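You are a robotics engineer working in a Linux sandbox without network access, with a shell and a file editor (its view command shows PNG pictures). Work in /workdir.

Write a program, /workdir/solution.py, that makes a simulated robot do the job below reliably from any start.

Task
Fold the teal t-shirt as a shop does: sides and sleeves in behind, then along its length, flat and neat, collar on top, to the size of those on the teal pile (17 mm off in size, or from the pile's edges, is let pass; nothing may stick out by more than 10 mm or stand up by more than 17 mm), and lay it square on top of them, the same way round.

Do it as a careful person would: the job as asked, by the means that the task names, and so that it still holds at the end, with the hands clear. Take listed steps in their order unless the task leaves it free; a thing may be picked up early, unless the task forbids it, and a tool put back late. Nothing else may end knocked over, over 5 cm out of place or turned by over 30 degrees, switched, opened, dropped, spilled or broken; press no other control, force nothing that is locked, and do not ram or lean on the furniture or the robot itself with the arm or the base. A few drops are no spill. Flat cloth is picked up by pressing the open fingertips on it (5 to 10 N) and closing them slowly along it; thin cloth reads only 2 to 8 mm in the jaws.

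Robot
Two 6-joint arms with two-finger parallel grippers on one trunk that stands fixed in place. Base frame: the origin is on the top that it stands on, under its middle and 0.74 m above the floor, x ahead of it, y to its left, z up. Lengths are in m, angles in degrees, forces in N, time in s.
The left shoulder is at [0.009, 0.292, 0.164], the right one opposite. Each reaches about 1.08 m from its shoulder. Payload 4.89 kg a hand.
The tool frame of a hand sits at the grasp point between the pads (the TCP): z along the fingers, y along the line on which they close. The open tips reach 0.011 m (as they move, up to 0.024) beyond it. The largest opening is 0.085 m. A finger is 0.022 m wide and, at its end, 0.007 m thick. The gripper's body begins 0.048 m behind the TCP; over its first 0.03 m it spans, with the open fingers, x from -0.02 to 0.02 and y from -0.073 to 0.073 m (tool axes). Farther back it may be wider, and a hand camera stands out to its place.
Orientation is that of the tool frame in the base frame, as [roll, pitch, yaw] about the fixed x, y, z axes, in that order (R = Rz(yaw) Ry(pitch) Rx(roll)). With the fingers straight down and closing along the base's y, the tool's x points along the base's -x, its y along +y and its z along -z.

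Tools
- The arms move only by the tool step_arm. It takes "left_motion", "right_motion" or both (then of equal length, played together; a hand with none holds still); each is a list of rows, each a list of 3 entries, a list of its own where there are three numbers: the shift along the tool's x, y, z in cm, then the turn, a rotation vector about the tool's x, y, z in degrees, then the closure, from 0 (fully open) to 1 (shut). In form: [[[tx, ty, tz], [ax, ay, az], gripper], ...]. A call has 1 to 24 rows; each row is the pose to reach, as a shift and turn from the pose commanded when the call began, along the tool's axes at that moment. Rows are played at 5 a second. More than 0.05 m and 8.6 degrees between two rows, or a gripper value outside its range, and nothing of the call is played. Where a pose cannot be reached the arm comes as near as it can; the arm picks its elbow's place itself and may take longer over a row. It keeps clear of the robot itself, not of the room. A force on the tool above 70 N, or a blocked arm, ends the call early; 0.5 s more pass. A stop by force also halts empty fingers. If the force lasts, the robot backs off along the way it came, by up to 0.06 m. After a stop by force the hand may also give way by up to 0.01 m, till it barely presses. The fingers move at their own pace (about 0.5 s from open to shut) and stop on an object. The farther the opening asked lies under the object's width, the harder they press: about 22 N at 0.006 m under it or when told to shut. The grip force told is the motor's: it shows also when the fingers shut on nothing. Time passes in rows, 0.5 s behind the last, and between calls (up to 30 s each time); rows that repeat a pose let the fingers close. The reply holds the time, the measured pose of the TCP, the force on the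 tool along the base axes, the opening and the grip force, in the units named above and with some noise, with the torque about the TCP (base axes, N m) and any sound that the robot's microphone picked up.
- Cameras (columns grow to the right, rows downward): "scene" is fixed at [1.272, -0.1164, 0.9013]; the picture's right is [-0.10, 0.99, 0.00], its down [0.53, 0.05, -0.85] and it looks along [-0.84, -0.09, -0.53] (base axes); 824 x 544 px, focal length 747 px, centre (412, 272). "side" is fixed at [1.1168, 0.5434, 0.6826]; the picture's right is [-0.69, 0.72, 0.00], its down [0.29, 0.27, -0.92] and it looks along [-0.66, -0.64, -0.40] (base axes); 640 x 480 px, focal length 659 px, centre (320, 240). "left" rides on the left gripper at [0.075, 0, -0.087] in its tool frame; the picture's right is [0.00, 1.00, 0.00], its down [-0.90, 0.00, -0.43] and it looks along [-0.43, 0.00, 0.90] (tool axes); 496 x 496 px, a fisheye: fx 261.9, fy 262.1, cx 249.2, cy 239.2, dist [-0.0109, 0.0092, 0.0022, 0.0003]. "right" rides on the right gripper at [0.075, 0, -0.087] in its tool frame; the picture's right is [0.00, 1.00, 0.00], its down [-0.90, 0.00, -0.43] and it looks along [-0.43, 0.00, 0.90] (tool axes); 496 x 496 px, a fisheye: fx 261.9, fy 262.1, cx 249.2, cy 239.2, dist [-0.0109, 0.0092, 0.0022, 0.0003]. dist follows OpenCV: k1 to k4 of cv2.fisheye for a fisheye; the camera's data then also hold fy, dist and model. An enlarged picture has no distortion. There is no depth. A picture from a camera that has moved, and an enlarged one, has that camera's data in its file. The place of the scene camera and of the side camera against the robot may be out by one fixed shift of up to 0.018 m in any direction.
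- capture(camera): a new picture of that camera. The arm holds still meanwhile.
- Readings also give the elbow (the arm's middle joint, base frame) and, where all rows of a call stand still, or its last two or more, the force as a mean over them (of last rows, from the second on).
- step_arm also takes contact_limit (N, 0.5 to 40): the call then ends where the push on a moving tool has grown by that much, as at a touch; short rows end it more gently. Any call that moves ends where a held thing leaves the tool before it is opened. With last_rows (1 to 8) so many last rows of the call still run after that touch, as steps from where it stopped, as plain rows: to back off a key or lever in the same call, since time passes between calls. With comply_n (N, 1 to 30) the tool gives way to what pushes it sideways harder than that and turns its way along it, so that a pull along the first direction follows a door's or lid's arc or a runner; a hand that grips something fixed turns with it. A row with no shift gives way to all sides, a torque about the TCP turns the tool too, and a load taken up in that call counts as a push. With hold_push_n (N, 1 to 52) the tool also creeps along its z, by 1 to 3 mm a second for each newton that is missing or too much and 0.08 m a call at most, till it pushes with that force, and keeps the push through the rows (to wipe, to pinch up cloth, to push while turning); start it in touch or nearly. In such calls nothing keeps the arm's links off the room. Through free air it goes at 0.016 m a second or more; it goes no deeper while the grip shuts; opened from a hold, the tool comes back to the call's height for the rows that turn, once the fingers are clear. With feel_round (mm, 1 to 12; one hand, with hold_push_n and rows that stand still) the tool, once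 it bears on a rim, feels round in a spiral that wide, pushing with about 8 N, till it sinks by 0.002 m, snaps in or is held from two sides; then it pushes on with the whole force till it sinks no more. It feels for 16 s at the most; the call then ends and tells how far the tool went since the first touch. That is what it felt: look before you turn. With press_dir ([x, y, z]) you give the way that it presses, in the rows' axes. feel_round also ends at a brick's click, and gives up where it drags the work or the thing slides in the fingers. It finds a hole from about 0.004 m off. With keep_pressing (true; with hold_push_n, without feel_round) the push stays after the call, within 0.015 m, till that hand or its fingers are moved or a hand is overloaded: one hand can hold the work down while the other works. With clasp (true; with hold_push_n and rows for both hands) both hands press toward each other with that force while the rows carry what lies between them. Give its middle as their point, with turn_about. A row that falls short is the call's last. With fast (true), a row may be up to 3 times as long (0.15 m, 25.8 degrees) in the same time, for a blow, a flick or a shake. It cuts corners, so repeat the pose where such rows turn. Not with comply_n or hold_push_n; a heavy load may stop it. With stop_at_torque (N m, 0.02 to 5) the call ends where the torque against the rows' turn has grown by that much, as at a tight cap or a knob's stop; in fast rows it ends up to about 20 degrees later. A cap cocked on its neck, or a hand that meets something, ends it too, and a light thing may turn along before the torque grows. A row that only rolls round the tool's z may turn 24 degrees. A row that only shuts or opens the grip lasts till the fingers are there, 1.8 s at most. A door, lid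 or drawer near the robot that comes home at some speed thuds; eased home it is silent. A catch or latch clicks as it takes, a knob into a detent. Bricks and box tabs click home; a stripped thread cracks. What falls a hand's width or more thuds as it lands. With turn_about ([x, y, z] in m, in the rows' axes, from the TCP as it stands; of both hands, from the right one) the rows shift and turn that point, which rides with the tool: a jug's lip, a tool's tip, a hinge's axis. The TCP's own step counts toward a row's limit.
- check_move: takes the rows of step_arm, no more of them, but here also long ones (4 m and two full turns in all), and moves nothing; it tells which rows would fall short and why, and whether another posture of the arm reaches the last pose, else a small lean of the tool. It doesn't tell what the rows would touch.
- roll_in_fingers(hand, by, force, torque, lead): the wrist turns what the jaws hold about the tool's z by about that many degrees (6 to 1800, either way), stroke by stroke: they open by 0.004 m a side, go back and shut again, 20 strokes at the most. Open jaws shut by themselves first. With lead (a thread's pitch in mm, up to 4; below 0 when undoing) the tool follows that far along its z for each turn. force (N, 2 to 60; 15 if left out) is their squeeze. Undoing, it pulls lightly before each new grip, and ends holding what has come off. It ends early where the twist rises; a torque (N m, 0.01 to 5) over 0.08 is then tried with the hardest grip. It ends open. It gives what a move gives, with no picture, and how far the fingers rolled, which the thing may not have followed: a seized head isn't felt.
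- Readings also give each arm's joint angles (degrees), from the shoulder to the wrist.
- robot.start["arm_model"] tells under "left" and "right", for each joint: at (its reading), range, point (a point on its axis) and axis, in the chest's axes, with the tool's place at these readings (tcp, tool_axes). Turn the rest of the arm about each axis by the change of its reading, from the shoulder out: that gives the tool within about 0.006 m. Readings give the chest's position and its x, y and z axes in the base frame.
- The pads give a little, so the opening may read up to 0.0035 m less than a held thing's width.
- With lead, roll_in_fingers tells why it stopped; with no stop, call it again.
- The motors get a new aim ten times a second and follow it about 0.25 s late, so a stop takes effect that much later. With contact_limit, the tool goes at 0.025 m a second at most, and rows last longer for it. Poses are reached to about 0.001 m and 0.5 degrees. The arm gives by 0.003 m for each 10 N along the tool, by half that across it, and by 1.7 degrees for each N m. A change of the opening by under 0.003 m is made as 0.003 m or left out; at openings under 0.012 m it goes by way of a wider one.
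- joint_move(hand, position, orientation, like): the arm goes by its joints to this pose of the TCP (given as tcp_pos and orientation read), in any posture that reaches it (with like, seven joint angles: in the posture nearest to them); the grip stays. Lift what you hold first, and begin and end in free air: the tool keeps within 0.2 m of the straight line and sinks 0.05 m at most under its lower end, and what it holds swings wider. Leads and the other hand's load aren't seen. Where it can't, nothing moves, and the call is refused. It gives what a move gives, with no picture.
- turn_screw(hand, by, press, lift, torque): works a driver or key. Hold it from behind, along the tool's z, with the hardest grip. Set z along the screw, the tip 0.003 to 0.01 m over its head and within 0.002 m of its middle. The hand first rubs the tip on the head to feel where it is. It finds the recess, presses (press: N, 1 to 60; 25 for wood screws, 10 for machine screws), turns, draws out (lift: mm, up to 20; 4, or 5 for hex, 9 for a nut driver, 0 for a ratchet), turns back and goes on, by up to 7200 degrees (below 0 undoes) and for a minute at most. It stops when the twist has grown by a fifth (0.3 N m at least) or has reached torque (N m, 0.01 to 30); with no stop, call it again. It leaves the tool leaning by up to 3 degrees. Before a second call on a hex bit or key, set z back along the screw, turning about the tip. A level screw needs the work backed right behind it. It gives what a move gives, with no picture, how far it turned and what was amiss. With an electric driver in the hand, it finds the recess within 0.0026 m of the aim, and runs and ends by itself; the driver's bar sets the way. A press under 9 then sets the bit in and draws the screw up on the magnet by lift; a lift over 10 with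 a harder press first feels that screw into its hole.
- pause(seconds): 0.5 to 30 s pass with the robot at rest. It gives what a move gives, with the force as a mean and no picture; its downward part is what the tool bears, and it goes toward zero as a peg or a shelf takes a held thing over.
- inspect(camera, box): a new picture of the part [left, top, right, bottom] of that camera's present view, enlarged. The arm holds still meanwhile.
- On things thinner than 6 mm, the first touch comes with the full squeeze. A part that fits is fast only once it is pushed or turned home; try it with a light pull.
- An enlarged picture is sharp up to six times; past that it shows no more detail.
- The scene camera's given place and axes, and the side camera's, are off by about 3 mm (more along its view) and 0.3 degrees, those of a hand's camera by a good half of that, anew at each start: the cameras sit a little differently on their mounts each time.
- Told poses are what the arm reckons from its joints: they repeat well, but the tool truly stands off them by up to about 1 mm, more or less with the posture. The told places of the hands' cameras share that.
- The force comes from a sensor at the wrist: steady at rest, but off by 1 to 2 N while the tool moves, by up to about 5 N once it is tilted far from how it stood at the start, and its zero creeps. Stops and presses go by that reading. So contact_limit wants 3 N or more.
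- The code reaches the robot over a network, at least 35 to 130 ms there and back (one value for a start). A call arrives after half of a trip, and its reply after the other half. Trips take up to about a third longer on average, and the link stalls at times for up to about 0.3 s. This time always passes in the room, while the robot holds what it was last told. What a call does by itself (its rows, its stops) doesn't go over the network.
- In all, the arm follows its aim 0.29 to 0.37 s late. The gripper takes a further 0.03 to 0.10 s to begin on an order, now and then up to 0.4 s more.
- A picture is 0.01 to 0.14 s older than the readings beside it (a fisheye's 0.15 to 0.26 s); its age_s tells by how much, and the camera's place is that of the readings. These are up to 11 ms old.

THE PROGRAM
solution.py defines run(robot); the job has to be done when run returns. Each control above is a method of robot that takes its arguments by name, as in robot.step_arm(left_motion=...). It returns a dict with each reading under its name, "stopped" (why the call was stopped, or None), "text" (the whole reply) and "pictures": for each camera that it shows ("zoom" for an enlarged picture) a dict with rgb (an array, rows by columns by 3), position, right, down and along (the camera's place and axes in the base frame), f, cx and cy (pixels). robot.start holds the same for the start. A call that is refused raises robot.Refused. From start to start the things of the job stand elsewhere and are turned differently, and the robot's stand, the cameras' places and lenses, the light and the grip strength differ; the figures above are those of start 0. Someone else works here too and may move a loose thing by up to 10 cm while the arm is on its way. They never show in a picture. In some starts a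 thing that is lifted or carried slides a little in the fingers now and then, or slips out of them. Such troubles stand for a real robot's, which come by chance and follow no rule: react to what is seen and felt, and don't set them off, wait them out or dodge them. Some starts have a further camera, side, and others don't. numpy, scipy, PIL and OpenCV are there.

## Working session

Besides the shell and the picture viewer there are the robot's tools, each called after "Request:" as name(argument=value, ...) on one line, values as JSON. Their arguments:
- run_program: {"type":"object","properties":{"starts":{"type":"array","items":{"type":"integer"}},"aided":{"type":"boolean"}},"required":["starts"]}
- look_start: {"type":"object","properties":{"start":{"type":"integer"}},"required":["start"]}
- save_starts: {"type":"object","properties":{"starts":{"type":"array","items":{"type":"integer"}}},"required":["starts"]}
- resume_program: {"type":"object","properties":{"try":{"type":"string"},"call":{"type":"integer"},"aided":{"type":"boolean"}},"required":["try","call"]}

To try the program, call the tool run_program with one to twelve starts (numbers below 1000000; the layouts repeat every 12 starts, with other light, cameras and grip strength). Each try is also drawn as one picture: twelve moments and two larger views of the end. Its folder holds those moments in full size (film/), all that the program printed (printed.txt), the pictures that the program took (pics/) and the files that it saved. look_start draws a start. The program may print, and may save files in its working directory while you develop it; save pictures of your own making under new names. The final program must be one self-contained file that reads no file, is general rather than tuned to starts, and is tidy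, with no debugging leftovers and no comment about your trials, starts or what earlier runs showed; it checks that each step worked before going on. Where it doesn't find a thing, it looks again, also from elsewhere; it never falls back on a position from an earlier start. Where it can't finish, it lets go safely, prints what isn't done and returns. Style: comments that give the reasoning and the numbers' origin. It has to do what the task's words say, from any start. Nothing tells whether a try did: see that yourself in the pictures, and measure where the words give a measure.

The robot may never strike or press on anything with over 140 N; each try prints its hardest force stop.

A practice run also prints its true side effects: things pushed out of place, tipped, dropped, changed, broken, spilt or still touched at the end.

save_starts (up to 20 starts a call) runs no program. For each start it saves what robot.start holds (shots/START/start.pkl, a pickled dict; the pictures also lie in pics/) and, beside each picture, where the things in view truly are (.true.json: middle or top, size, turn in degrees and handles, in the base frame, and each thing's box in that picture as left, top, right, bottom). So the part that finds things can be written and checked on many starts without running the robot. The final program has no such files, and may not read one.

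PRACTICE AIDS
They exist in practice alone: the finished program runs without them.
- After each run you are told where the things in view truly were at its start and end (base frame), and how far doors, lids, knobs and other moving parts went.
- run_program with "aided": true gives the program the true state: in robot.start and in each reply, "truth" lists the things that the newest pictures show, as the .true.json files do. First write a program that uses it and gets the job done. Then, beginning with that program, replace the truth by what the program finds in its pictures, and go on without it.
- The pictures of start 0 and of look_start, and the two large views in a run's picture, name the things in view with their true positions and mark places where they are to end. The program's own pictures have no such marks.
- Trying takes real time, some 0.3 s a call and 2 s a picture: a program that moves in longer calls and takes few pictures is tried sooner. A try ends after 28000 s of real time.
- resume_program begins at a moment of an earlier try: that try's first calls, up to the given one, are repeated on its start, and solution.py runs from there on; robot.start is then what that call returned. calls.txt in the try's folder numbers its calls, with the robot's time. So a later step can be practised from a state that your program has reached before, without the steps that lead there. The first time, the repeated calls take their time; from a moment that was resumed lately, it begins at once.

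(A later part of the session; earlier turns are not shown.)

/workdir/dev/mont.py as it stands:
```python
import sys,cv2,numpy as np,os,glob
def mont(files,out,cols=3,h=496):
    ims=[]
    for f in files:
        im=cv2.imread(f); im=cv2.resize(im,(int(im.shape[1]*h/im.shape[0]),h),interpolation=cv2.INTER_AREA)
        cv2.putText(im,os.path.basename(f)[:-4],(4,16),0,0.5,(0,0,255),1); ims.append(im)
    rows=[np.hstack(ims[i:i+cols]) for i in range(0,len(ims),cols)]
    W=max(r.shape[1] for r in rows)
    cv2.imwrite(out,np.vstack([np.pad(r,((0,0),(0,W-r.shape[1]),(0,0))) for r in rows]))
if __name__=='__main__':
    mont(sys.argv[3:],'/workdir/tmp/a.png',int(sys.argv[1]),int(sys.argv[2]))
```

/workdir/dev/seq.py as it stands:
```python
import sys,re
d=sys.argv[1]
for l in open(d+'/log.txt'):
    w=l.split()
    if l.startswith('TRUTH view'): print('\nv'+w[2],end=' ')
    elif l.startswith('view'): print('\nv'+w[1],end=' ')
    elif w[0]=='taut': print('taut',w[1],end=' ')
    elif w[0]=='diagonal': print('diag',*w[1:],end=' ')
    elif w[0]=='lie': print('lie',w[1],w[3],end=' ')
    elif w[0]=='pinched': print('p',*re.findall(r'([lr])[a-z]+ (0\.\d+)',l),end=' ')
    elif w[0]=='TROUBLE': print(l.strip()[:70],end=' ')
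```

Request:
run_program(starts=[202,203,204,205,206,207,208,209,210,211,212,213], aided=true)

```text
start 202: the program ran to its end; ended at 306 s after 174 calls; force stops 0; side effects: none; picture: runs/042_start202/film.png
truly, at the start (base frame, m): teal t-shirt middle [0.296, -0.044, 0.032], its own corners (two of the hem, then the upper outer ends) [[0.382, -0.032, 0.002], [0.304, -0.047, 0.002], [0.251, 0.057, 0.001], [0.35, -0.12, 0.001]], the middle of its top edge [0.207, -0.012, 0.002], 21% lying open; folded teal t-shirt middle [0.284, -0.27, 0.031], turned 107.0 degrees
truly, at the end (base frame, m): teal t-shirt middle [0.303, -0.269, 0.053], its own corners (two of the hem, then the upper outer ends) [[0.219, -0.323, 0.056], [0.22, -0.257, 0.051], [0.284, -0.289, 0.046], [0.269, -0.242, 0.055]], the middle of its top edge [0.188, -0.309, 0.044], 29% lying open; folded teal t-shirt middle [0.285, -0.272, 0.031], turned 104.0 degrees; folded teal t-shirt middle [0.275, -0.285, 0.01], turned 102.0 degrees

start 203: the program ran to its end; ended at 317 s after 175 calls; force stops 0; side effects: none; picture: runs/042_start203/film.png
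truly, at the start (base frame, m): teal t-shirt middle [0.242, -0.009, 0.032], its own corners (two of the hem, then the upper outer ends) [[0.327, -0.03, 0.002], [0.248, -0.016, 0.002], [0.238, 0.101, 0.001], [0.265, -0.1, 0.001]], the middle of its top edge [0.171, 0.052, 0.002], 20% lying open; folded teal t-shirt middle [0.38, -0.338, 0.031], turned 80.0 degrees; folded teal t-shirt middle [0.37, -0.336, 0.01], turned 77.0 degrees
truly, at the end (base frame, m): teal t-shirt middle [0.397, -0.344, 0.053], its own corners (two of the hem, then the upper outer ends) [[0.306, -0.352, 0.055], [0.335, -0.308, 0.051], [0.346, -0.33, 0.046], [0.394, -0.304, 0.057]], the middle of its top edge [0.273, -0.329, 0.043], 30% lying open; folded teal t-shirt middle [0.386, -0.335, 0.031], turned 77.0 degrees; folded teal t-shirt middle [0.376, -0.334, 0.01], turned 74.0 degrees

start 204: the program ran to its end; ended at 773 s after 433 calls; force stops 0; side effects: none; picture: runs/042_start204/film.png
truly, at the start (base frame, m): teal t-shirt middle [0.191, -0.082, 0.032], its own corners (two of the hem, then the upper outer ends) [[0.268, -0.042, 0.002], [0.2, -0.083, 0.002], [0.115, -0.002, 0.001], [0.268, -0.136, 0.001]], the middle of its top edge [0.097, -0.083, 0.002], 21% lying open; folded teal t-shirt middle [0.38, -0.281, 0.031], turned 90.0 degrees; folded teal t-shirt middle [0.37, -0.284, 0.01], turned 87.0 degrees
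truly, at the end (base frame, m): teal t-shirt middle [0.389, -0.273, 0.053], its own corners (two of the hem, then the upper outer ends) [[0.31, -0.293, 0.054], [0.331, -0.244, 0.049], [0.347, -0.273, 0.054], [0.37, -0.245, 0.064]], the middle of its top edge [0.268, -0.276, 0.044], 30% lying open; folded teal t-shirt middle [0.384, -0.277, 0.031], turned 84.0 degrees; folded teal t-shirt middle [0.374, -0.275, 0.01], turned 82.0 degrees

start 205: the program ran to its end; ended at 1138 s after 678 calls; force stops 0; side effects: none; picture: runs/042_start205/film.png
truly, at the start (base frame, m): teal t-shirt middle [0.229, -0.058, 0.032], its own corners (two of the hem, then the upper outer ends) [[0.301, -0.009, 0.002], [0.238, -0.058, 0.002], [0.144, 0.012, 0.001], [0.312, -0.102, 0.001]], the middle of its top edge [0.136, -0.07, 0.002], 20% lying open; folded teal t-shirt middle [0.381, -0.301, 0.031], turned 95.0 degrees; folded teal t-shirt middle [0.369, -0.308, 0.01], turned 92.0 degrees
truly, at the end (base frame, m): teal t-shirt middle [0.393, 0.25, 0.032], its own corners (two of the hem, then the upper outer ends) [[0.459, 0.171, 0.002], [0.424, 0.224, 0.045], [0.333, 0.306, 0.001], [0.397, 0.302, 0.011]], the middle of its top edge [0.32, 0.28, 0.002], 18% lying open; folded teal t-shirt middle [0.386, -0.298, 0.031], turned 91.0 degrees; folded teal t-shirt middle [0.376, -0.302, 0.01], turned 89.0 degrees
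The shirt is not folded and laid on the pile: INJECTED hem.

start 206: the program ran to its end; ended at 943 s after 547 calls; force stops 0; side effects: none; picture: runs/042_start206/film.png
truly, at the start (base frame, m): teal t-shirt middle [0.245, -0.008, 0.032], its own corners (two of the hem, then the upper outer ends) [[0.332, -0.01, 0.002], [0.253, -0.013, 0.002], [0.217, 0.098, 0.001], [0.287, -0.092, 0.001]], the middle of its top edge [0.163, 0.037, 0.002], 21% lying open; folded teal t-shirt middle [0.304, -0.369, 0.031], turned 90.0 degrees; folded teal t-shirt middle [0.294, -0.372, 0.01], turned 88.0 degrees
truly, at the end (base frame, m): teal t-shirt middle [0.305, -0.007, 0.028], its own corners (two of the hem, then the upper outer ends) [[0.487, -0.033, 0.009], [0.287, -0.096, 0.042], [0.315, -0.063, 0.008], [0.211, 0.055, 0.001]], the middle of its top edge [0.339, 0.027, 0.006], 21% lying open; folded teal t-shirt middle [0.305, -0.363, 0.031], turned 90.0 degrees; folded teal t-shirt middle [0.296, -0.365, 0.01], turned 87.0 degrees
The shirt is not folded and laid on the pile: the fingers did not get hold of the cloth.

start 207: the program ran to its end; ended at 693 s after 393 calls; force stops 0; side effects: none; picture: runs/042_start207/film.png
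truly, at the start (base frame, m): teal t-shirt middle [0.238, -0.172, 0.032], its own corners (two of the hem, then the upper outer ends) [[0.325, -0.182, 0.002], [0.245, -0.178, 0.002], [0.221, -0.063, 0.001], [0.272, -0.259, 0.001]], the middle of its top edge [0.16, -0.119, 0.002], 21% lying open; folded teal t-shirt middle [0.363, -0.465, 0.031], turned 88.0 degrees; folded teal t-shirt middle [0.353, -0.466, 0.01], turned 85.0 degrees
truly, at the end (base frame, m): teal t-shirt middle [0.373, -0.468, 0.053], its own corners (two of the hem, then the upper outer ends) [[0.289, -0.49, 0.052], [0.301, -0.43, 0.052], [0.32, -0.473, 0.05], [0.372, -0.449, 0.058]], the middle of its top edge [0.248, -0.471, 0.044], 29% lying open; folded teal t-shirt middle [0.361, -0.467, 0.031], turned 85.0 degrees; folded teal t-shirt middle [0.351, -0.465, 0.01], turned 83.0 degrees

start 208: the program ran to its end; ended at 1087 s after 605 calls; force stops 0; side effects: none; picture: runs/042_start208/film.png
truly, at the start (base frame, m): teal t-shirt middle [0.284, 0.384, 0.032], its own corners (two of the hem, then the upper outer ends) [[0.202, 0.357, 0.002], [0.276, 0.386, 0.002], [0.346, 0.292, 0.001], [0.218, 0.449, 0.001]], the middle of its top edge [0.377, 0.368, 0.002], 20% lying open; folded teal t-shirt middle [0.252, 0.621, 0.031], turned -94.0 degrees; folded teal t-shirt middle [0.262, 0.62, 0.01], turned -96.0 degrees
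truly, at the end (base frame, m): teal t-shirt middle [0.411, -0.22, 0.032], its own corners (two of the hem, then the upper outer ends) [[0.297, -0.226, 0.002], [0.363, -0.295, 0.002], [0.445, -0.183, 0.001], [0.43, -0.22, 0.068]], the middle of its top edge [0.437, -0.203, 0.021], 19% lying open; folded teal t-shirt middle [0.251, 0.62, 0.031], turned -98.0 degrees; folded teal t-shirt middle [0.26, 0.616, 0.01], turned -100.0 degrees
The shirt is not folded and laid on the pile: the shirt does not lie square on the pile.

start 209: the program ran to its end; ended at 885 s after 503 calls; force stops 0; side effects: none; picture: runs/042_start209/film.png
truly, at the start (base frame, m): teal t-shirt middle [0.15, -0.22, 0.032], its own corners (two of the hem, then the upper outer ends) [[0.235, -0.235, 0.002], [0.156, -0.226, 0.002], [0.139, -0.11, 0.001], [0.178, -0.309, 0.001]], the middle of its top edge [0.075, -0.163, 0.002], 21% lying open
truly, at the end (base frame, m): teal t-shirt middle [0.329, -0.542, 0.052], its own corners (two of the hem, then the upper outer ends) [[0.243, -0.574, 0.051], [0.259, -0.492, 0.051], [0.309, -0.564, 0.048], [0.306, -0.501, 0.056]], the middle of its top edge [0.203, -0.526, 0.044], 30% lying open; folded teal t-shirt middle [0.317, -0.534, 0.031], turned 82.0 degrees; folded teal t-shirt middle [0.307, -0.53, 0.01], turned 79.0 degrees

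start 210: the program ran to its end; ended at 1083 s after 607 calls; force stops 0; side effects: none; picture: runs/042_start210/film.png
truly, at the start (base frame, m): teal t-shirt middle [0.19, -0.072, 0.032], its own corners (two of the hem, then the upper outer ends) [[0.272, -0.044, 0.002], [0.198, -0.075, 0.001], [0.126, 0.018, 0.001], [0.257, -0.136, 0.001]], the middle of its top edge [0.097, -0.059, 0.002], 20% lying open; folded teal t-shirt middle [0.277, -0.248, 0.031], turned 119.0 degrees; folded teal t-shirt middle [0.271, -0.252, 0.01], turned 116.0 degrees
truly, at the end (base frame, m): teal t-shirt middle [0.291, -0.249, 0.053], its own corners (two of the hem, then the upper outer ends) [[0.237, -0.312, 0.051], [0.2, -0.247, 0.05], [0.289, -0.27, 0.046], [0.255, -0.202, 0.057]], the middle of its top edge [0.175, -0.308, 0.041], 30% lying open; folded teal t-shirt middle [0.278, -0.254, 0.031], turned 115.0 degrees; folded teal t-shirt middle [0.271, -0.259, 0.01], turned 113.0 degrees

start 211: the program ran to its end; ended at 957 s after 557 calls; force stops 0; side effects: none; picture: runs/042_start211/film.png
truly, at the start (base frame, m): teal t-shirt middle [0.311, 0.309, 0.032], its own corners (two of the hem, then the upper outer ends) [[0.224, 0.303, 0.002], [0.303, 0.314, 0.002], [0.349, 0.206, 0.001], [0.261, 0.389, 0.001]], the middle of its top edge [0.397, 0.273, 0.002], 20% lying open; folded teal t-shirt middle [0.264, 0.654, 0.031], turned -84.0 degrees; folded teal t-shirt middle [0.276, 0.663, 0.01], turned -87.0 degrees
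truly, at the end (base frame, m): teal t-shirt middle [0.417, -0.226, 0.034], its own corners (two of the hem, then the upper outer ends) [[0.296, -0.219, 0.002], [0.359, -0.242, 0.002], [0.422, -0.199, 0.038], [0.481, -0.217, 0.046]], the middle of its top edge [0.436, -0.199, 0.006], 18% lying open; folded teal t-shirt middle [0.264, 0.659, 0.031], turned -85.0 degrees; folded teal t-shirt middle [0.276, 0.667, 0.01], turned -88.0 degrees
The shirt is not folded and laid on the pile: the shirt does not lie square on the pile.

start 212: the program ran to its end; ended at 887 s after 520 calls; force stops 0; side effects: none; picture: runs/042_start212/film.png
truly, at the start (base frame, m): teal t-shirt middle [0.225, -0.084, 0.032], its own corners (two of the hem, then the upper outer ends) [[0.309, -0.065, 0.002], [0.233, -0.087, 0.002], [0.172, 0.013, 0.001], [0.285, -0.155, 0.001]], the middle of its top edge [0.134, -0.059, 0.002], 21% lying open; folded teal t-shirt middle [0.377, -0.329, 0.031], turned 82.0 degrees; folded teal t-shirt middle [0.367, -0.325, 0.01], turned 80.0 degrees
truly, at the end (base frame, m): teal t-shirt middle [0.4, 0.231, 0.037], its own corners (two of the hem, then the upper outer ends) [[0.356, 0.203, 0.002], [0.283, 0.242, 0.002], [0.437, 0.226, 0.04], [0.378, 0.202, 0.059]], the middle of its top edge [0.416, 0.203, 0.025], 17% lying open; folded teal t-shirt middle [0.377, -0.324, 0.031], turned 81.0 degrees; folded teal t-shirt middle [0.368, -0.321, 0.01], turned 79.0 degrees
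The shirt is not folded and laid on the pile: the shirt does not lie square on the pile.

start 213: the program ran to its end; ended at 830 s after 456 calls; force stops 0; side effects: none; picture: runs/042_start213/film.png
truly, at the start (base frame, m): teal t-shirt middle [0.232, 0.043, 0.032], its own corners (two of the hem, then the upper outer ends) [[0.149, 0.018, 0.002], [0.223, 0.047, 0.002], [0.292, -0.049, 0.001], [0.166, 0.109, 0.001]], the middle of its top edge [0.324, 0.027, 0.002], 21% lying open; folded teal t-shirt middle [0.214, 0.226, 0.031], turned -74.0 degrees; folded teal t-shirt middle [0.223, 0.238, 0.01], turned -77.0 degrees
truly, at the end (base frame, m): teal t-shirt middle [0.208, 0.212, 0.053], its own corners (two of the hem, then the upper outer ends) [[0.27, 0.261, 0.052], [0.288, 0.227, 0.052], [0.237, 0.256, 0.054], [0.241, 0.197, 0.056]], the middle of its top edge [0.327, 0.249, 0.046], 29% lying open; folded teal t-shirt middle [0.22, 0.218, 0.031], turned -72.0 degrees; folded teal t-shirt middle [0.229, 0.229, 0.01], turned -74.0 degrees
```

```bash
cd /workdir; python3 dev/sum.py 042 | cut -c1-420
```

```text
== 202
   heap **STRAIN 0.003 ((0.242 0.310 0.019 24.1 -16.4 -7.357 0.030) (0.517 -0.091 0.015 0.000 0.000 ; lie.90[.85 .96 1 .99 .97 .91] L0.429 top029 top035 W0.181
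   beyond 0.234 -0.235+0.008j -5.489 0.0036/0.0043 reach 0.188 (0.006+0.070j -0.006-0.070j) flip085 HEIGHT 0.074 (0.077)
   sides -92/92 -95/94 -95/96 -92/97 -85/93 ends -4/204 -4/211 -5/213 -5/213 -5/203
   packet -0.003+0.005j 1.410 over ((-0.009 0.005) (0.004 0.001)) larger (-0.005 0.006) top077
   packet -0.003+0.005j 1.410 over ((-0.009 0.006) (0.005 -0.000)) larger (-0.004 0.005) top074
   **END None 305.4;
== 203
   heap lie.85[.85 .86 .99 .99 .93 .93] L0.433 top031 top035 W0.181
   beyond 0.241 -0.241+0.001j -4.696 0.0044/0.0029 reach 0.196 (0.005+0.070j -0.005-0.070j) flip075 HEIGHT 0.072 (0.071)
   sides -83/104 -86/104 -86/104 -83/104 -80/99 ends 1/209 -1/216 -1/221 -1/220 0/215
   packet 0.009+0.015j 2.228 over ((0.000 0.008) (0.001 -0.004)) larger (0.001 0.004) top071
   packet 0.009+0.015j 2.228 over ((0.000 0.008) (0.001 -0.005)) larger (0.002 0.003) top072
   **END None 316.2;
== 204
   heap lie.91[.90 .75 .96 1 .95 .75] L0.428 top030 top041 W0.183
   beyond 0.236 -0.238-0.012j -0.383 0.0028/0.0037 reach 0.195 (0.001+0.070j -0.001-0.070j) flip097 HEIGHT 0.077 (0.076)
   sides -100/82 -97/84 -93/86 -97/88 -93/89 ends 6/212 4/228 2/222 3/224 1/213
   packet 0.023+0.008j 2.807 over ((0.008 -0.005) (-0.006 0.004)) larger (0.003 -0.001) top076
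   **TROUBLE INJECTED packet 283.1; heap **TROUBLE no sleeve came to lie flat 374.4; heap lie.90[.89 .85 .99 .99 .00 .88] lie.82[.88 .86 .99 .99 .95 .97] L0.438 top027 top040 W0.190
   **STRAIN 0.003 ((0.446 0.040 0.016 -179.8 0.000 0.000 0.039) (0.283 0.060 0.001 0.233 6.000 ; **STRAIN 0.005 ((0.446 0.040 0.002 -179.8 0.000 0.000 0.039) (0.283 0.060 0.001 0.233 6.000 ; **STRAIN 0.006 ((0.446 0.040 -0.001 -179.8 0.000 0.000 0.039) (0.283 0.060 0.001 0.233 6.000; **STRAIN 0.006 ((0.446 0.040 -0.001 -179.8 0.000 0.000 0.039) (0.283 0.060 0.001 0.233 6.000; beyond 0.242 -0.239+0.003j -5.383 0.0044/
   sides -98/88 -99/87 -101/86 -99/85 -94/85 ends 5/221 4/231 5/226 7/233 7/225
   packet 0.027+0.001j -0.004 over ((0.011 -0.005) (-0.006 0.007)) larger (0.005 0.001) top073
   packet 0.027+0.001j -0.004 over ((0.012 -0.007) (-0.008 0.007)) larger (0.004 -0.000) top073
   **END None 772.8;
== 205
   heap **TROUBLE the cloth is out of reach 55.5; heap **TROUBLE the cloth is out of reach 114.8; heap **TROUBLE the cloth is out of reach 175.3; heap **TROUBLE the cloth is out of reach 234.7; heap **TROUBLE the cloth is out of reach 296.3; heap **TROUBLE the cloth is out of reach 355.4; heap **TROUBLE the cloth is out of reach 412.1; heap **TROUBLE the cloth is out of reach 472.5; heap **TROUBLE the cloth is out of
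   beyond 0.231 -0.227+0.019j 2.800 **TROUBLE INJECTED hem 1074.2; 0.0036 **END INJECTED hem 1137.5;
== 206
   heap lie.89[.85 .94 .99 .99 .97 .95] L0.429 top025 top037 W0.180
   beyond 0.240 -0.242+0.001j 0.178 0.0032/0.0024 reach 0.200 (0.000+0.070j -0.000-0.070j) flip089 HEIGHT 0.073 (0.074)
   sides -95/87 -93/89 -99/90 -98/94 -91/94 ends 2/218 1/236 1/226 1/231 0/222
   packet 0.027+0.003j 0.055 over ((0.017 -0.002) (-0.005 0.007)) larger (0.012 0.005) top074
   **TROUBLE the shirt does not lie square on the pile 312.9; heap **STRAIN 0.023 ((0.420 0.500 0.300 0.000 0.000 0.000 0.040) (0.253 0.193 0.071 33.9 -9.955 -; lie.82[.85 .82 .99 .99 .96 .95] L0.435 top027 top040 W0.185
   beyond 0.237 -0.240+0.007j 0.304 0.0029/0.0032 reach 0.196 (0.005+0.070j -0.005-0.070j) flip089 HEIGHT 0.071 (0.073)
   sides -89/102 -88/102 -88/104 -89/99 -85/96 ends -4/207 -3/227 -4/216 -3/219 -1/205
   packet 0.006-0.001j -0.957 over ((0.002 0.011) (0.002 -0.003)) larger (0.004 0.008) top073
   packet 0.006-0.001j -0.957 over ((0.002 0.010) (0.002 -0.004)) larger (0.004 0.006) top073
   **TROUBLE INJECTED recheck 704.1; heap heap **TROUBLE the fingers did not get hold of the cloth 930.9; **END the fingers did not get hold of the cloth 943.4;
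== 207
   heap lie.88[.85 .86 1 .99 .97 .91] L0.427 top033 top037 W0.194
   **STRAIN 0.003 ((0.444 0.051 0.001 -180.0 0.000 0.000 0.000) (0.284 0.057 0.000 0.045 6.000 ; beyond 0.236 -0.240+0.009j -1.992 0.0043/0.0035 reach 0.193 (0.005+0.070j -0.005-0.070j) flip086 HEIGHT 0.075 (0.075)
   sides -99/99 -99/99 -101/107 -101/102 -95/99 ends 7/226 8/238 6/228 5/231 5/218
   packet 0.014+0.002j 1.262 over ((0.009 0.014) (-0.003 0.008)) larger (0.006 0.022) top075
   **TROUBLE the shirt does not lie square on the pile 279.5; heap lie.86[.86 .90 .99 .99 .97 .96] L0.429 top034 top032 W0.186
   beyond 0.239 -0.241-0.001j -2.233 0.0039/0.0035 reach 0.195 (0.004+0.070j -0.004-0.070j) flip082 HEIGHT 0.073 (0.075)
   sides -98/85 -98/87 -95/98 -94/97 -94/92 ends 8/226 6/232 3/226 2/225 2/216
   packet 0.016-0.001j 3.202 over ((0.011 0.005) (-0.003 0.003)) larger (0.008 0.008) top075
   packet 0.016-0.001j 3.202 over ((0.010 0.005) (-0.003 0.003)) larger (0.008 0.008) top075
   packet 0.016-0.001j 3.202 over ((0.011 0.005) (-0.003 0.003)) larger (0.008 0.008) top075
   **END None 692.6;
== 208
   heap lie.81[.76 .72 .99 .99 .00 .00] lie.88[.83 .93 .99 .99 .96 .97] L0.430 top021 top031 W0.187
   beyond 0.240 -0.240+0.013j -3.071 0.0052/0.0036 reach 0.200 (0.005+0.070j -0.005-0.070j) flip078 HEIGHT 0.070 (0.072)
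   sides -88/97 -88/95 -88/94 -89/96 -84/93 ends 0/221 0/234 -1/215 0/222 0/211
   packet 0.019+0.006j 1.524 over ((0.007 0.003) (-0.000 -0.003)) larger (0.007 0.000) top072
   **TROUBLE INJECTED packet 405.9; heap heap **TROUBLE no sleeve came to lie flat 684.8; heap lie.94[.87 .88 .96 .99 .95 .96] L0.419 top030 top034 W0.200
   **STRAIN 0.003 ((0.279 -0.051 0.000 -0.229 0.000 0.000 0.000) (0.437 -0.052 0.000 179.8 -6.0; beyond 0.242 -0.241+0.005j -2.905 0.0041/0.0024 reach 0.200 (0.011+0.070j -0.011-0.070j) flip087 HEIGHT 0.073 (0.073)
   sides -92/101 -91/103 -92/109 -91/107 -82/101 ends -2/194 -3/228 -4/216 -3/220 -3/205
   packet 0.011+0.001j -0.747 over ((0.002 0.015) (0.001 0.001)) larger (0.003 0.016) top073
   **TROUBLE the shirt does not lie square on the pile 1023.4; **END the shirt does not lie square on the pile 1086.9;
== 209
   heap lie.97[.93 .92 .99 .99 .00 .93] lie.91[.91 .89 .99 .99 .88 .93] L0.433 top033 top037 W0.185
   **TROUBLE INJECTED held 301.8; heap **TROUBLE no sleeve came to lie flat 393.4; heap **TROUBLE no sleeve came to lie flat 453.0; heap lie.92[.95 .83 .99 .99 .00 .85] lie.90[.87 .86 .99 .99 .93 .90] L0.432 top028 top030 W0.191
   beyond 0.239 -0.239+0.000j 1.094 0.0048/0.0040 reach 0.198 (0.005+0.070j -0.005-0.070j) flip077 HEIGHT 0.070 (0.070)
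   sides -92/105 -90/104 -89/104 -87/102 -85/101 ends 2/196 2/229 0/223 0/226 -1/216
   packet 0.019+0.003j 1.859 over ((0.008 0.008) (-0.000 0.002)) larger (0.008 0.010) top070
   packet 0.019+0.003j 1.859 over ((0.008 0.008) (-0.000 0.004)) larger (0.007 0.011) top069
   packet 0.019+0.003j 1.859 over ((0.008 0.008) (-0.001 0.003)) larger (0.008 0.011) top069
   **END None 884.2;
== 210
   heap lie.88[.64 .83 .99 .99 .00 .00] **STRAIN 0.003 ((0.210 0.254 0.020 29.5 -20.9 -11.8 0.030) (0.471 -0.124 0.012 0.000 -10.0 3; lie.92[.82 .85 .99 .99 .98 .93] L0.427 top036 top036 W0.186
   beyond 0.240 -0.238+0.010j -6.564 0.0047/0.0031 reach 0.196 (0.007+0.070j -0.007-0.070j) flip083 HEIGHT 0.077 (0.078)
   sides -90/94 -96/92 -98/93 -95/93 -91/87 ends 0/212 -2/229 -1/216 3/228 4/216
   packet 0.014+0.007j 0.105 over ((0.003 0.004) (0.002 0.003)) larger (0.005 0.007) top078
   **TROUBLE INJECTED packet 363.7; heap **TROUBLE the cloth is out of reach 464.3; lie.64[.95 .70 .61 .00 .98 .97] **TROUBLE the cloth is out of reach 507.8; lie.64[.96 .88 .66 .00 .98 .98] **TROUBLE the cloth is out of reach 550.8; lie.56[.86 .92 .63 .00 .97 .98] **TROUBLE the cloth is out of reach 591.5; lie.55[.85 .82 .60 .00 .97 .97] **TROUBLE the cloth is out of reach 633.9; lie.53[.83 .67 .65 .00 .97 .98] lie.
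   beyond 0.237 -0.238+0.012j 2.658 0.0023/0.0047 reach 0.197 (-0.004+0.070j 0.004-0.070j) flip081 HEIGHT 0.071 (0.071)
   sides -93/98 -97/96 -95/94 -94/89 -93/87 ends 3/216 3/238 2/224 4/237 5/214
   packet 0.019+0.007j -1.390 over ((0.011 0.006) (-0.004 0.001)) larger (0.007 0.007) top071
   packet 0.019+0.007j -1.390 over ((0.012 0.005) (-0.004 0.000)) larger (0.008 0.005) top071
   **END None 1082.8;
== 211
   heap lie.87[.77 .86 .99 .98 .00 .81] lie.82[.85 .86 .99 .95 .97 .96] L0.435 top022 top033 W0.188
   beyond 0.241 -0.238+0.019j -4.198 0.0035/0.0035 reach 0.199 (0.006+0.070j -0.006-0.070j) **TROUBLE stopped in row 4 (left hand): the held thing left the tool; the commanded pose is ; flip468 heap **TROUBLE no sleeve came to lie flat 522.6; heap lie.96[.85 .96 .99 .99 .00 .88] lie.80[.84 .79 .99 .99 .97 .98] L0.433 top039 top038 W0.186
   **STRAIN 0.002 ((0.279 -0.058 0.001 0.065 6.000 0.007 0.000) (0.439 -0.053 -0.000 180.1 0.00; beyond 0.237 -0.238+0.006j -1.906 0.0020/0.0031 reach 0.196 (0.006+0.070j -0.006-0.070j) flip087 HEIGHT 0.075 (0.076)
   sides -86/97 -88/97 -86/99 -85/101 -85/97 ends 7/197 5/233 1/224 -1/218 -2/211
   packet 0.022+0.008j 1.989 over ((0.015 0.005) (-0.004 -0.004)) larger (0.011 0.000) top076
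   **TROUBLE the shirt does not lie square on the pile 895.9; **END the shirt does not lie square on the pile 956.7;
== 212
   heap lie.81[.59 .83 .99 .99 .00 .82] lie.91[.86 .95 .99 .98 .96 .88] L0.425 **STRAIN 0.002 ((0.197 0.313 0.021 -0.548 -30.0 0.287 0.026) (0.507 0.212 0.015 -0.548 0.000; top022 top042 W0.188
   beyond 0.236 -0.236-0.000j -0.101 **TROUBLE INJECTED hem 314.6; 0.0044 heap 0.0032 0.0036 0.0027/0.0020 0.0024 0.0027 0.0027 0.0024/0.0027 lie.89[.90 .82 1 .00 .96 .98] 0.0020/0.0027 0.0024 0.0020/0.0000 0.0008 0.0044 lie.92[.86 .82 .99 1 .96 .95] L0.429 0.0027/0.0020 top024 0.0024/0.0032 top037 W0.183
   0.0016/0.0020 0.0016 0.0044 beyond 0.231 -0.230+0.005j -2.697 0.0040/0.0044 reach 0.189 (-0.001+0.070j 0.001-0.070j) flip074 HEIGHT 0.069 (0.070)
   sides -90/94 -91/98 -94/98 -91/98 -88/87 ends 0/212 -2/221 -3/218 -1/227 0/221
   packet 0.025+0.013j 0.509 over ((0.015 0.003) (-0.005 0.001)) larger (0.010 0.004) top070
   **TROUBLE the shirt does not lie square on the pile 824.4; **END the shirt does not lie square on the pile 887.0;
== 213
   heap lie.83[.86 .85 .99 .99 .98 .98] L0.429 top036 top034 W0.177
   beyond 0.242 -0.240-0.009j -2.808 0.0050/0.0040 reach 0.197 (0.008+0.070j -0.008-0.070j) flip085 HEIGHT 0.072 (0.075)
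   sides -94/83 -93/86 -92/92 -91/92 -84/90 ends 4/226 2/239 1/220 -1/220 -4/204
   packet 0.018-0.000j 4.551 over ((0.013 -0.002) (-0.001 -0.001)) larger (0.012 -0.003) top075
   **TROUBLE INJECTED packet 268.5; heap **TROUBLE the fingers did not get hold of the cloth 336.8; heap **TROUBLE a hand has lost the shirt 392.5; heap lie.91[.85 .60 .99 .99 .98 .94] **STRAIN 0.003 ((0.525 0.082 0.012 0.000 -10.0 -30.0 0.000) (0.231 -0.293 0.020 -27.9 -21.2 ; lie.86[.86 .85 .99 .99 .97 .99] L0.431 top028 top032 W0.181
   beyond 0.236 -0.235-0.012j -0.091 0.0043/0.0040 reach 0.195 (0.011+0.070j -0.011-0.070j) flip082 HEIGHT 0.073 (0.074)
   sides -94/84 -94/85 -95/92 -94/93 -90/88 ends -1/218 -2/230 -5/214 -4/215 -3/198
   packet 0.012-0.010j 0.860 over ((0.004 -0.001) (0.002 0.001)) larger (0.007 -0.000) top074
   packet 0.012-0.010j 0.860 over ((0.005 -0.001) (0.004 -0.000)) larger (0.009 -0.001) top075
   **END None 829.1;
```

```bash
cd /workdir && python3 dev/seq.py runs/042_start205 | cut -c1-200 | sed -n 1,14p;  python3 dev/seq.py runs/042_start210 | cut -c1-200 | sed -n 18,34p; python3 dev/mont.py 6 300 runs/042_start205/v0[1-6].jpg $(ls runs/042_start210/v*.jpg | sed -n 17,22p)
```

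```text
v1 lie 0.145 False p ('r', '0.003') 
v2 p ('l', '0.003') taut 0.502 
v3 diag None (0.487 0.831 0.496 0.807) True TROUBLE the cloth is out of reach 55.5 
v4 lie 0.671 False p ('l', '0.004') 
v5 p ('r', '0.003') taut 0.520 
v6 diag None (0.481 0.785 0.489 0.806) True TROUBLE the cloth is out of reach 114.8 
v7 lie 0.655 False p ('l', '0.003') 
v8 p ('r', '0.003') taut 0.520 
v9 diag None (0.481 0.745 0.492 0.803) True TROUBLE the cloth is out of reach 175.3 
v10 lie 0.655 False p ('l', '0.003') 
v11 p ('r', '0.003') taut 0.519 
v12 diag None (0.477 0.751 0.485 0.804) True TROUBLE the cloth is out of reach 234.7 
v13 lie 0.653 False p ('l', '0.003') 
v21 p ('r', '0.003') taut 0.490 
v22 diag None (0.488 0.954 0.490 0.745) True TROUBLE the cloth is out of reach 464.3 
v23 lie 0.648 True p ('l', '0.004') ('r', '0.003') taut 0.520 
v24 diag right (0.497 0.964 0.497 0.741) True TROUBLE the cloth is out of reach 507.8 
v25 lie 0.647 True p ('l', '0.002') ('r', '0.003') taut 0.520 
v26 diag right (0.499 0.850 0.495 0.764) True TROUBLE the cloth is out of reach 550.8 
v27 lie 0.569 True p ('l', '0.004') ('r', '0.003') taut 0.500 
v28 diag right (0.492 0.844 0.499 0.756) True TROUBLE the cloth is out of reach 591.5 
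v29 lie 0.550 True p ('l', '0.004') ('r', '0.002') taut 0.520 
v30 diag right (0.499 0.827 0.504 0.784) True TROUBLE the cloth is out of reach 633.9 
v31 lie 0.538 True p ('r', '0.003') 
v32 p ('l', '0.003') taut 0.498 
v33 diag None (0.666 0.718 0.795 0.978) True p ('l', '0.003') ('r', '0.003') taut 0.520 
v34 diag right (0.517 0.869 0.000 0.706) False p ('l', '0.002') taut 0.482 
v35 p ('l', '0.003') ('r', '0.004') 
v36 lie 0.806 True p ('l', '0.003') ('r', '0.002') taut 0.500 
v37 diag left (0.724 0.502 0.666 0.503) True p ('l', '0.002') 
```

View /workdir/tmp/a.png

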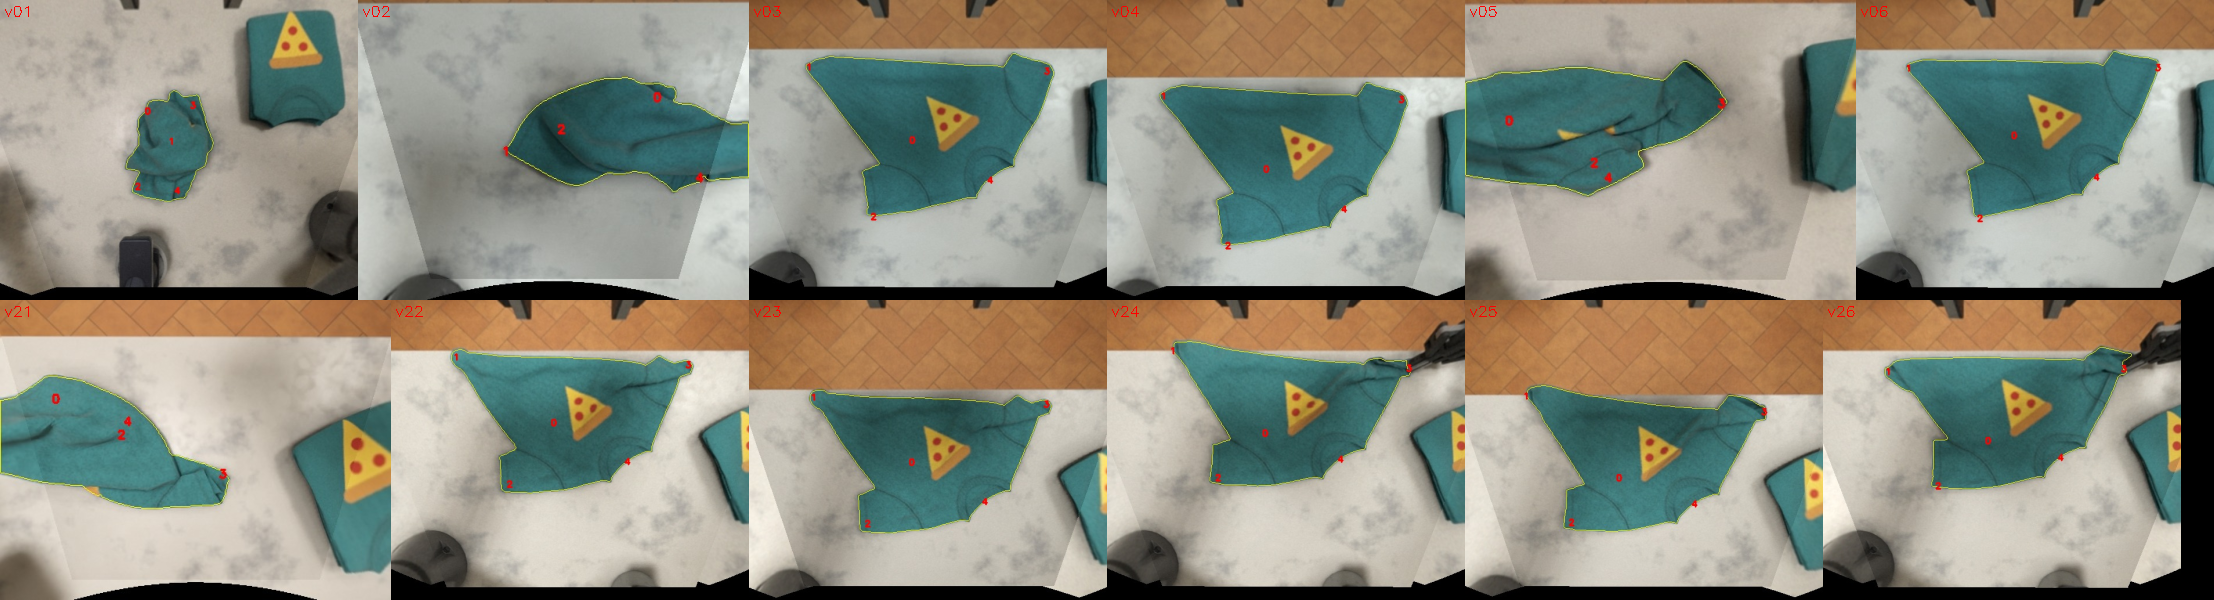

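```bash
cd /workdir && for s in 207 208; do grep "^EDGES side\|^EDGES refit\|^strip\|^EDGES strip\|^side" runs/042_start$s/log.txt | cut -c1-200; echo; done; python3 dev/seq.py runs/042_start207 | cut -c1-100 | sed -n 5,12p;  python3 dev/seq.py runs/042_start208 | cut -c1-150 | tail -32
```

```text
side 0.857 1.000
EDGES side 0.514+0.012j -176.8 sides -84/159 -88/158 -89/156 -90/155 -89/154 -88/152 -87/192 -84/230 -83/202 -84/145 ends -15/407 -11/428 -2/418 0/424 2/413
EDGES refit 0.505+0.009j -176.3 sides -89/156 -91/155 -93/152 -93/151 -92/149 -92/148 -91/195 -90/230 -87/185 -90/126 ends -25/400 -20/418 -11/409 -7/412 -6/403
side 0.872 1.000
EDGES side 0.505+0.009j -176.3 sides -103/76 -104/77 -105/79 -105/80 -105/80 -105/80 -106/80 -108/80 -111/80 -108/77 ends -17/404 -15/421 -10/412 -9/416 22/386
EDGES refit 0.508+0.022j -176.5 sides -90/88 -90/89 -92/92 -92/93 -92/93 -92/94 -92/94 -94/94 -98/94 -95/92 ends -14/404 -11/420 -5/417 -5/419 -8/412
strip 0.773 0.019 0.440 0.194
EDGES strip 0.363+0.044j 90.0 sides -91/89 -93/92 -93/94 -93/95 -93/94 -92/94 -91/94 -93/93 -97/93 -94/91 ends -16/403 -12/423 -6/417 -6/421 -10/410
EDGES strip 0.363+0.044j 90.0 sides -92/89 -93/92 -93/94 -93/95 -93/94 -92/94 -91/94 -92/94 -97/93 -95/90 ends -16/402 -12/422 -6/417 -6/421 -10/410
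side 0.863 0.997
EDGES side 0.517+0.010j -178.0 sides -82/163 -86/162 -87/161 -89/160 -89/160 -89/160 -86/201 -85/230 -84/231 -85/152 ends -9/408 -9/426 -3/418 1/428 2/416
EDGES refit 0.507+0.005j -178.1 sides -87/158 -91/157 -92/157 -93/155 -93/155 -93/155 -90/205 -88/237 -87/207 -87/129 ends -20/400 -17/416 -12/409 -8/419 -7/405
side 0.912 1.000
EDGES side 0.507+0.005j -178.1 sides -96/75 -97/78 -96/81 -95/83 -93/85 -93/89 -90/88 -92/88 -91/89 -89/87 ends -16/401 -11/418 -12/410 -18/421 36/408
EDGES refit 0.509+0.015j -176.6 sides -86/84 -89/86 -89/87 -89/89 -88/91 -89/93 -88/91 -90/90 -90/90 -89/87 ends -16/401 -13/419 -9/412 -13/424 -13/412
strip 0.723 0.018 0.441 0.186
EDGES strip 0.366+0.041j 90.5 sides -90/89 -93/91 -93/92 -91/91 -91/92 -90/93 -89/91 -89/90 -89/88 -89/87 ends -14/403 -10/421 -7/415 -10/426 -12/413
EDGES strip 0.365+0.040j 90.5 sides -90/89 -93/91 -93/92 -91/92 -90/91 -89/92 -88/91 -89/90 -88/89 -88/87 ends -14/404 -10/421 -7/415 -9/426 -11/414

side 0.835 0.998
EDGES side 0.521-0.004j 178.4 sides -76/159 -80/162 -82/162 -86/160 -87/159 -89/160 -86/201 -85/236 -85/218 -84/153 ends 16/415 -4/427 0/416 2/428 3/414
EDGES refit 0.513-0.014j 177.1 sides -87/150 -89/153 -92/154 -94/152 -94/153 -94/155 -91/206 -89/240 -88/197 -87/132 ends -12/409 -8/420 -7/408 -6/419 -7/403
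side 0.957 0.991
EDGES side 0.513-0.014j 177.1 sides -97/81 -96/82 -98/84 -99/86 -99/87 -98/86 -96/84 -95/84 -93/83 -90/83 ends -14/415 -9/423 -11/412 -12/425 -12/412
EDGES refit 0.518-0.006j 177.7 sides -89/89 -89/89 -90/91 -92/92 -93/93 -92/93 -91/91 -90/89 -89/88 -85/87 ends -10/418 -5/430 -6/417 -7/431 -8/418
strip 0.768 0.022 0.441 0.187
EDGES strip 0.360-0.045j -90.1 sides -90/90 -90/91 -92/93 -93/93 -93/93 -93/93 -91/91 -90/88 -88/88 -86/87 ends -11/417 -6/429 -6/418 -7/431 -8/419
EDGES strip 0.360-0.045j -90.0 sides -90/89 -91/91 -92/93 -93/93 -93/93 -93/93 -91/90 -90/88 -88/87 -86/87 ends -11/417 -6/429 -6/417 -7/430 -8/419
side 0.873 0.968
EDGES side 0.509+0.026j -176.4 sides -76/160 -81/161 -85/160 -87/160 -87/160 -87/160 -87/203 -89/236 -91/215 -90/146 ends 14/396 -9/412 -6/408 -3/423 -2/410
EDGES refit 0.509+0.013j -178.7 sides -87/149 -91/151 -93/152 -94/154 -92/155 -92/157 -89/208 -89/245 -90/202 -88/138 ends -9/398 -5/415 -7/408 -5/421 -5/408
side 0.897 0.993
EDGES side 0.509+0.013j -178.7 sides -100/67 -102/74 -103/80 -103/83 -103/86 -103/88 -101/88 -108/87 -102/86 -96/85 ends -9/403 -6/418 -8/410 -16/424 74/410
EDGES refit 0.509+0.028j -177.4 sides -86/81 -89/87 -91/92 -92/95 -92/97 -94/97 -92/97 -100/95 -96/93 -91/91 ends -12/400 -8/417 -10/409 -12/424 -1/413
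strip 0.705 0.019 0.440 0.200
EDGES strip 0.359-0.043j -90.4 sides -91/88 -93/93 -95/96 -96/98 -95/97 -95/96 -93/95 -98/94 -94/93 -89/91 ends -15/400 -10/418 -9/413 -12/422 -15/414
EDGES strip 0.359-0.044j -90.2 sides -90/88 -93/93 -95/95 -96/98 -95/97 -95/96 -93/95 -99/94 -95/93 -89/92 ends -15/400 -10/419 -8/412 -12/422 -14/414

v4 diag right (0.485 0.821 0.488 0.755) False p ('l', '0.003') taut 0.500 
v5 p ('l', '0.004') ('r', '0.004') 
v6 lie 0.880 True p ('l', '0.003') ('r', '0.003') 
v7 p ('l', '0.004') ('r', '0.002') 
v8 
v9 
v10 p ('l', '0.002') ('r', '0.004') 
v11 p ('l', '0.004') ('r', '0.004') 
v9 diag right (0.491 0.786 0.504 0.789) False p ('l', '0.003') taut 0.500 
v10 p ('l', '0.004') ('r', '0.004') 
v11 lie 0.889 True p ('l', '0.003') ('r', '0.004') 
v12 p ('l', '0.003') ('r', '0.002') 
v13 
v14 
v15 p ('l', '0.003') ('r', '0.003') 
v16 p ('l', '0.005') ('r', '0.004') 
v19 TROUBLE INJECTED packet 405.9 p ('l', '0.010') 
v22 lie 0.092 False p ('r', '0.004') 
v23 p ('l', '0.003') taut 0.401 
v24 p ('r', '0.003') taut 0.464 
v25 diag None (0.443 0.595 0.457 0.702) True p ('l', '0.002') ('r', '0.003') taut 0.455 
v26 diag right (0.000 0.679 0.000 0.734) False p ('l', '0.003') taut 0.460 
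v27 p ('l', '0.002') ('r', '0.004') 
v28 lie 0.220 False p ('r', '0.002') 
v29 p ('l', '0.003') taut 0.481 
v30 diag None (0.000 0.505 0.000 0.765) True p ('l', '0.002') ('r', '0.003') taut 0.440 
v31 diag None (0.000 0.630 0.000 0.575) False TROUBLE no sleeve came to lie flat 684.8 
v32 lie 0.278 False p ('l', '0.004') 
v33 p ('r', '0.003') taut 0.529 
v34 diag None (0.496 0.816 0.512 0.796) True p ('r', '0.003') 
v35 p ('l', '0.003') taut 0.525 
v36 diag right (0.494 0.944 0.501 0.733) False p ('l', '0.003') taut 0.500 
v37 p ('l', '0.002') ('r', '0.004') 
v38 lie 0.945 True p ('l', '0.002') ('r', '0.004') 
v39 p ('l', '0.003') ('r', '0.002') 
v40 
v41 
v42 p ('l', '0.003') ('r', '0.003') 
v43 p ('l', '0.004') ('r', '0.002') 
v46 TROUBLE the shirt does not lie square on the pile 1023.4 p ('l', '0.008') 
```

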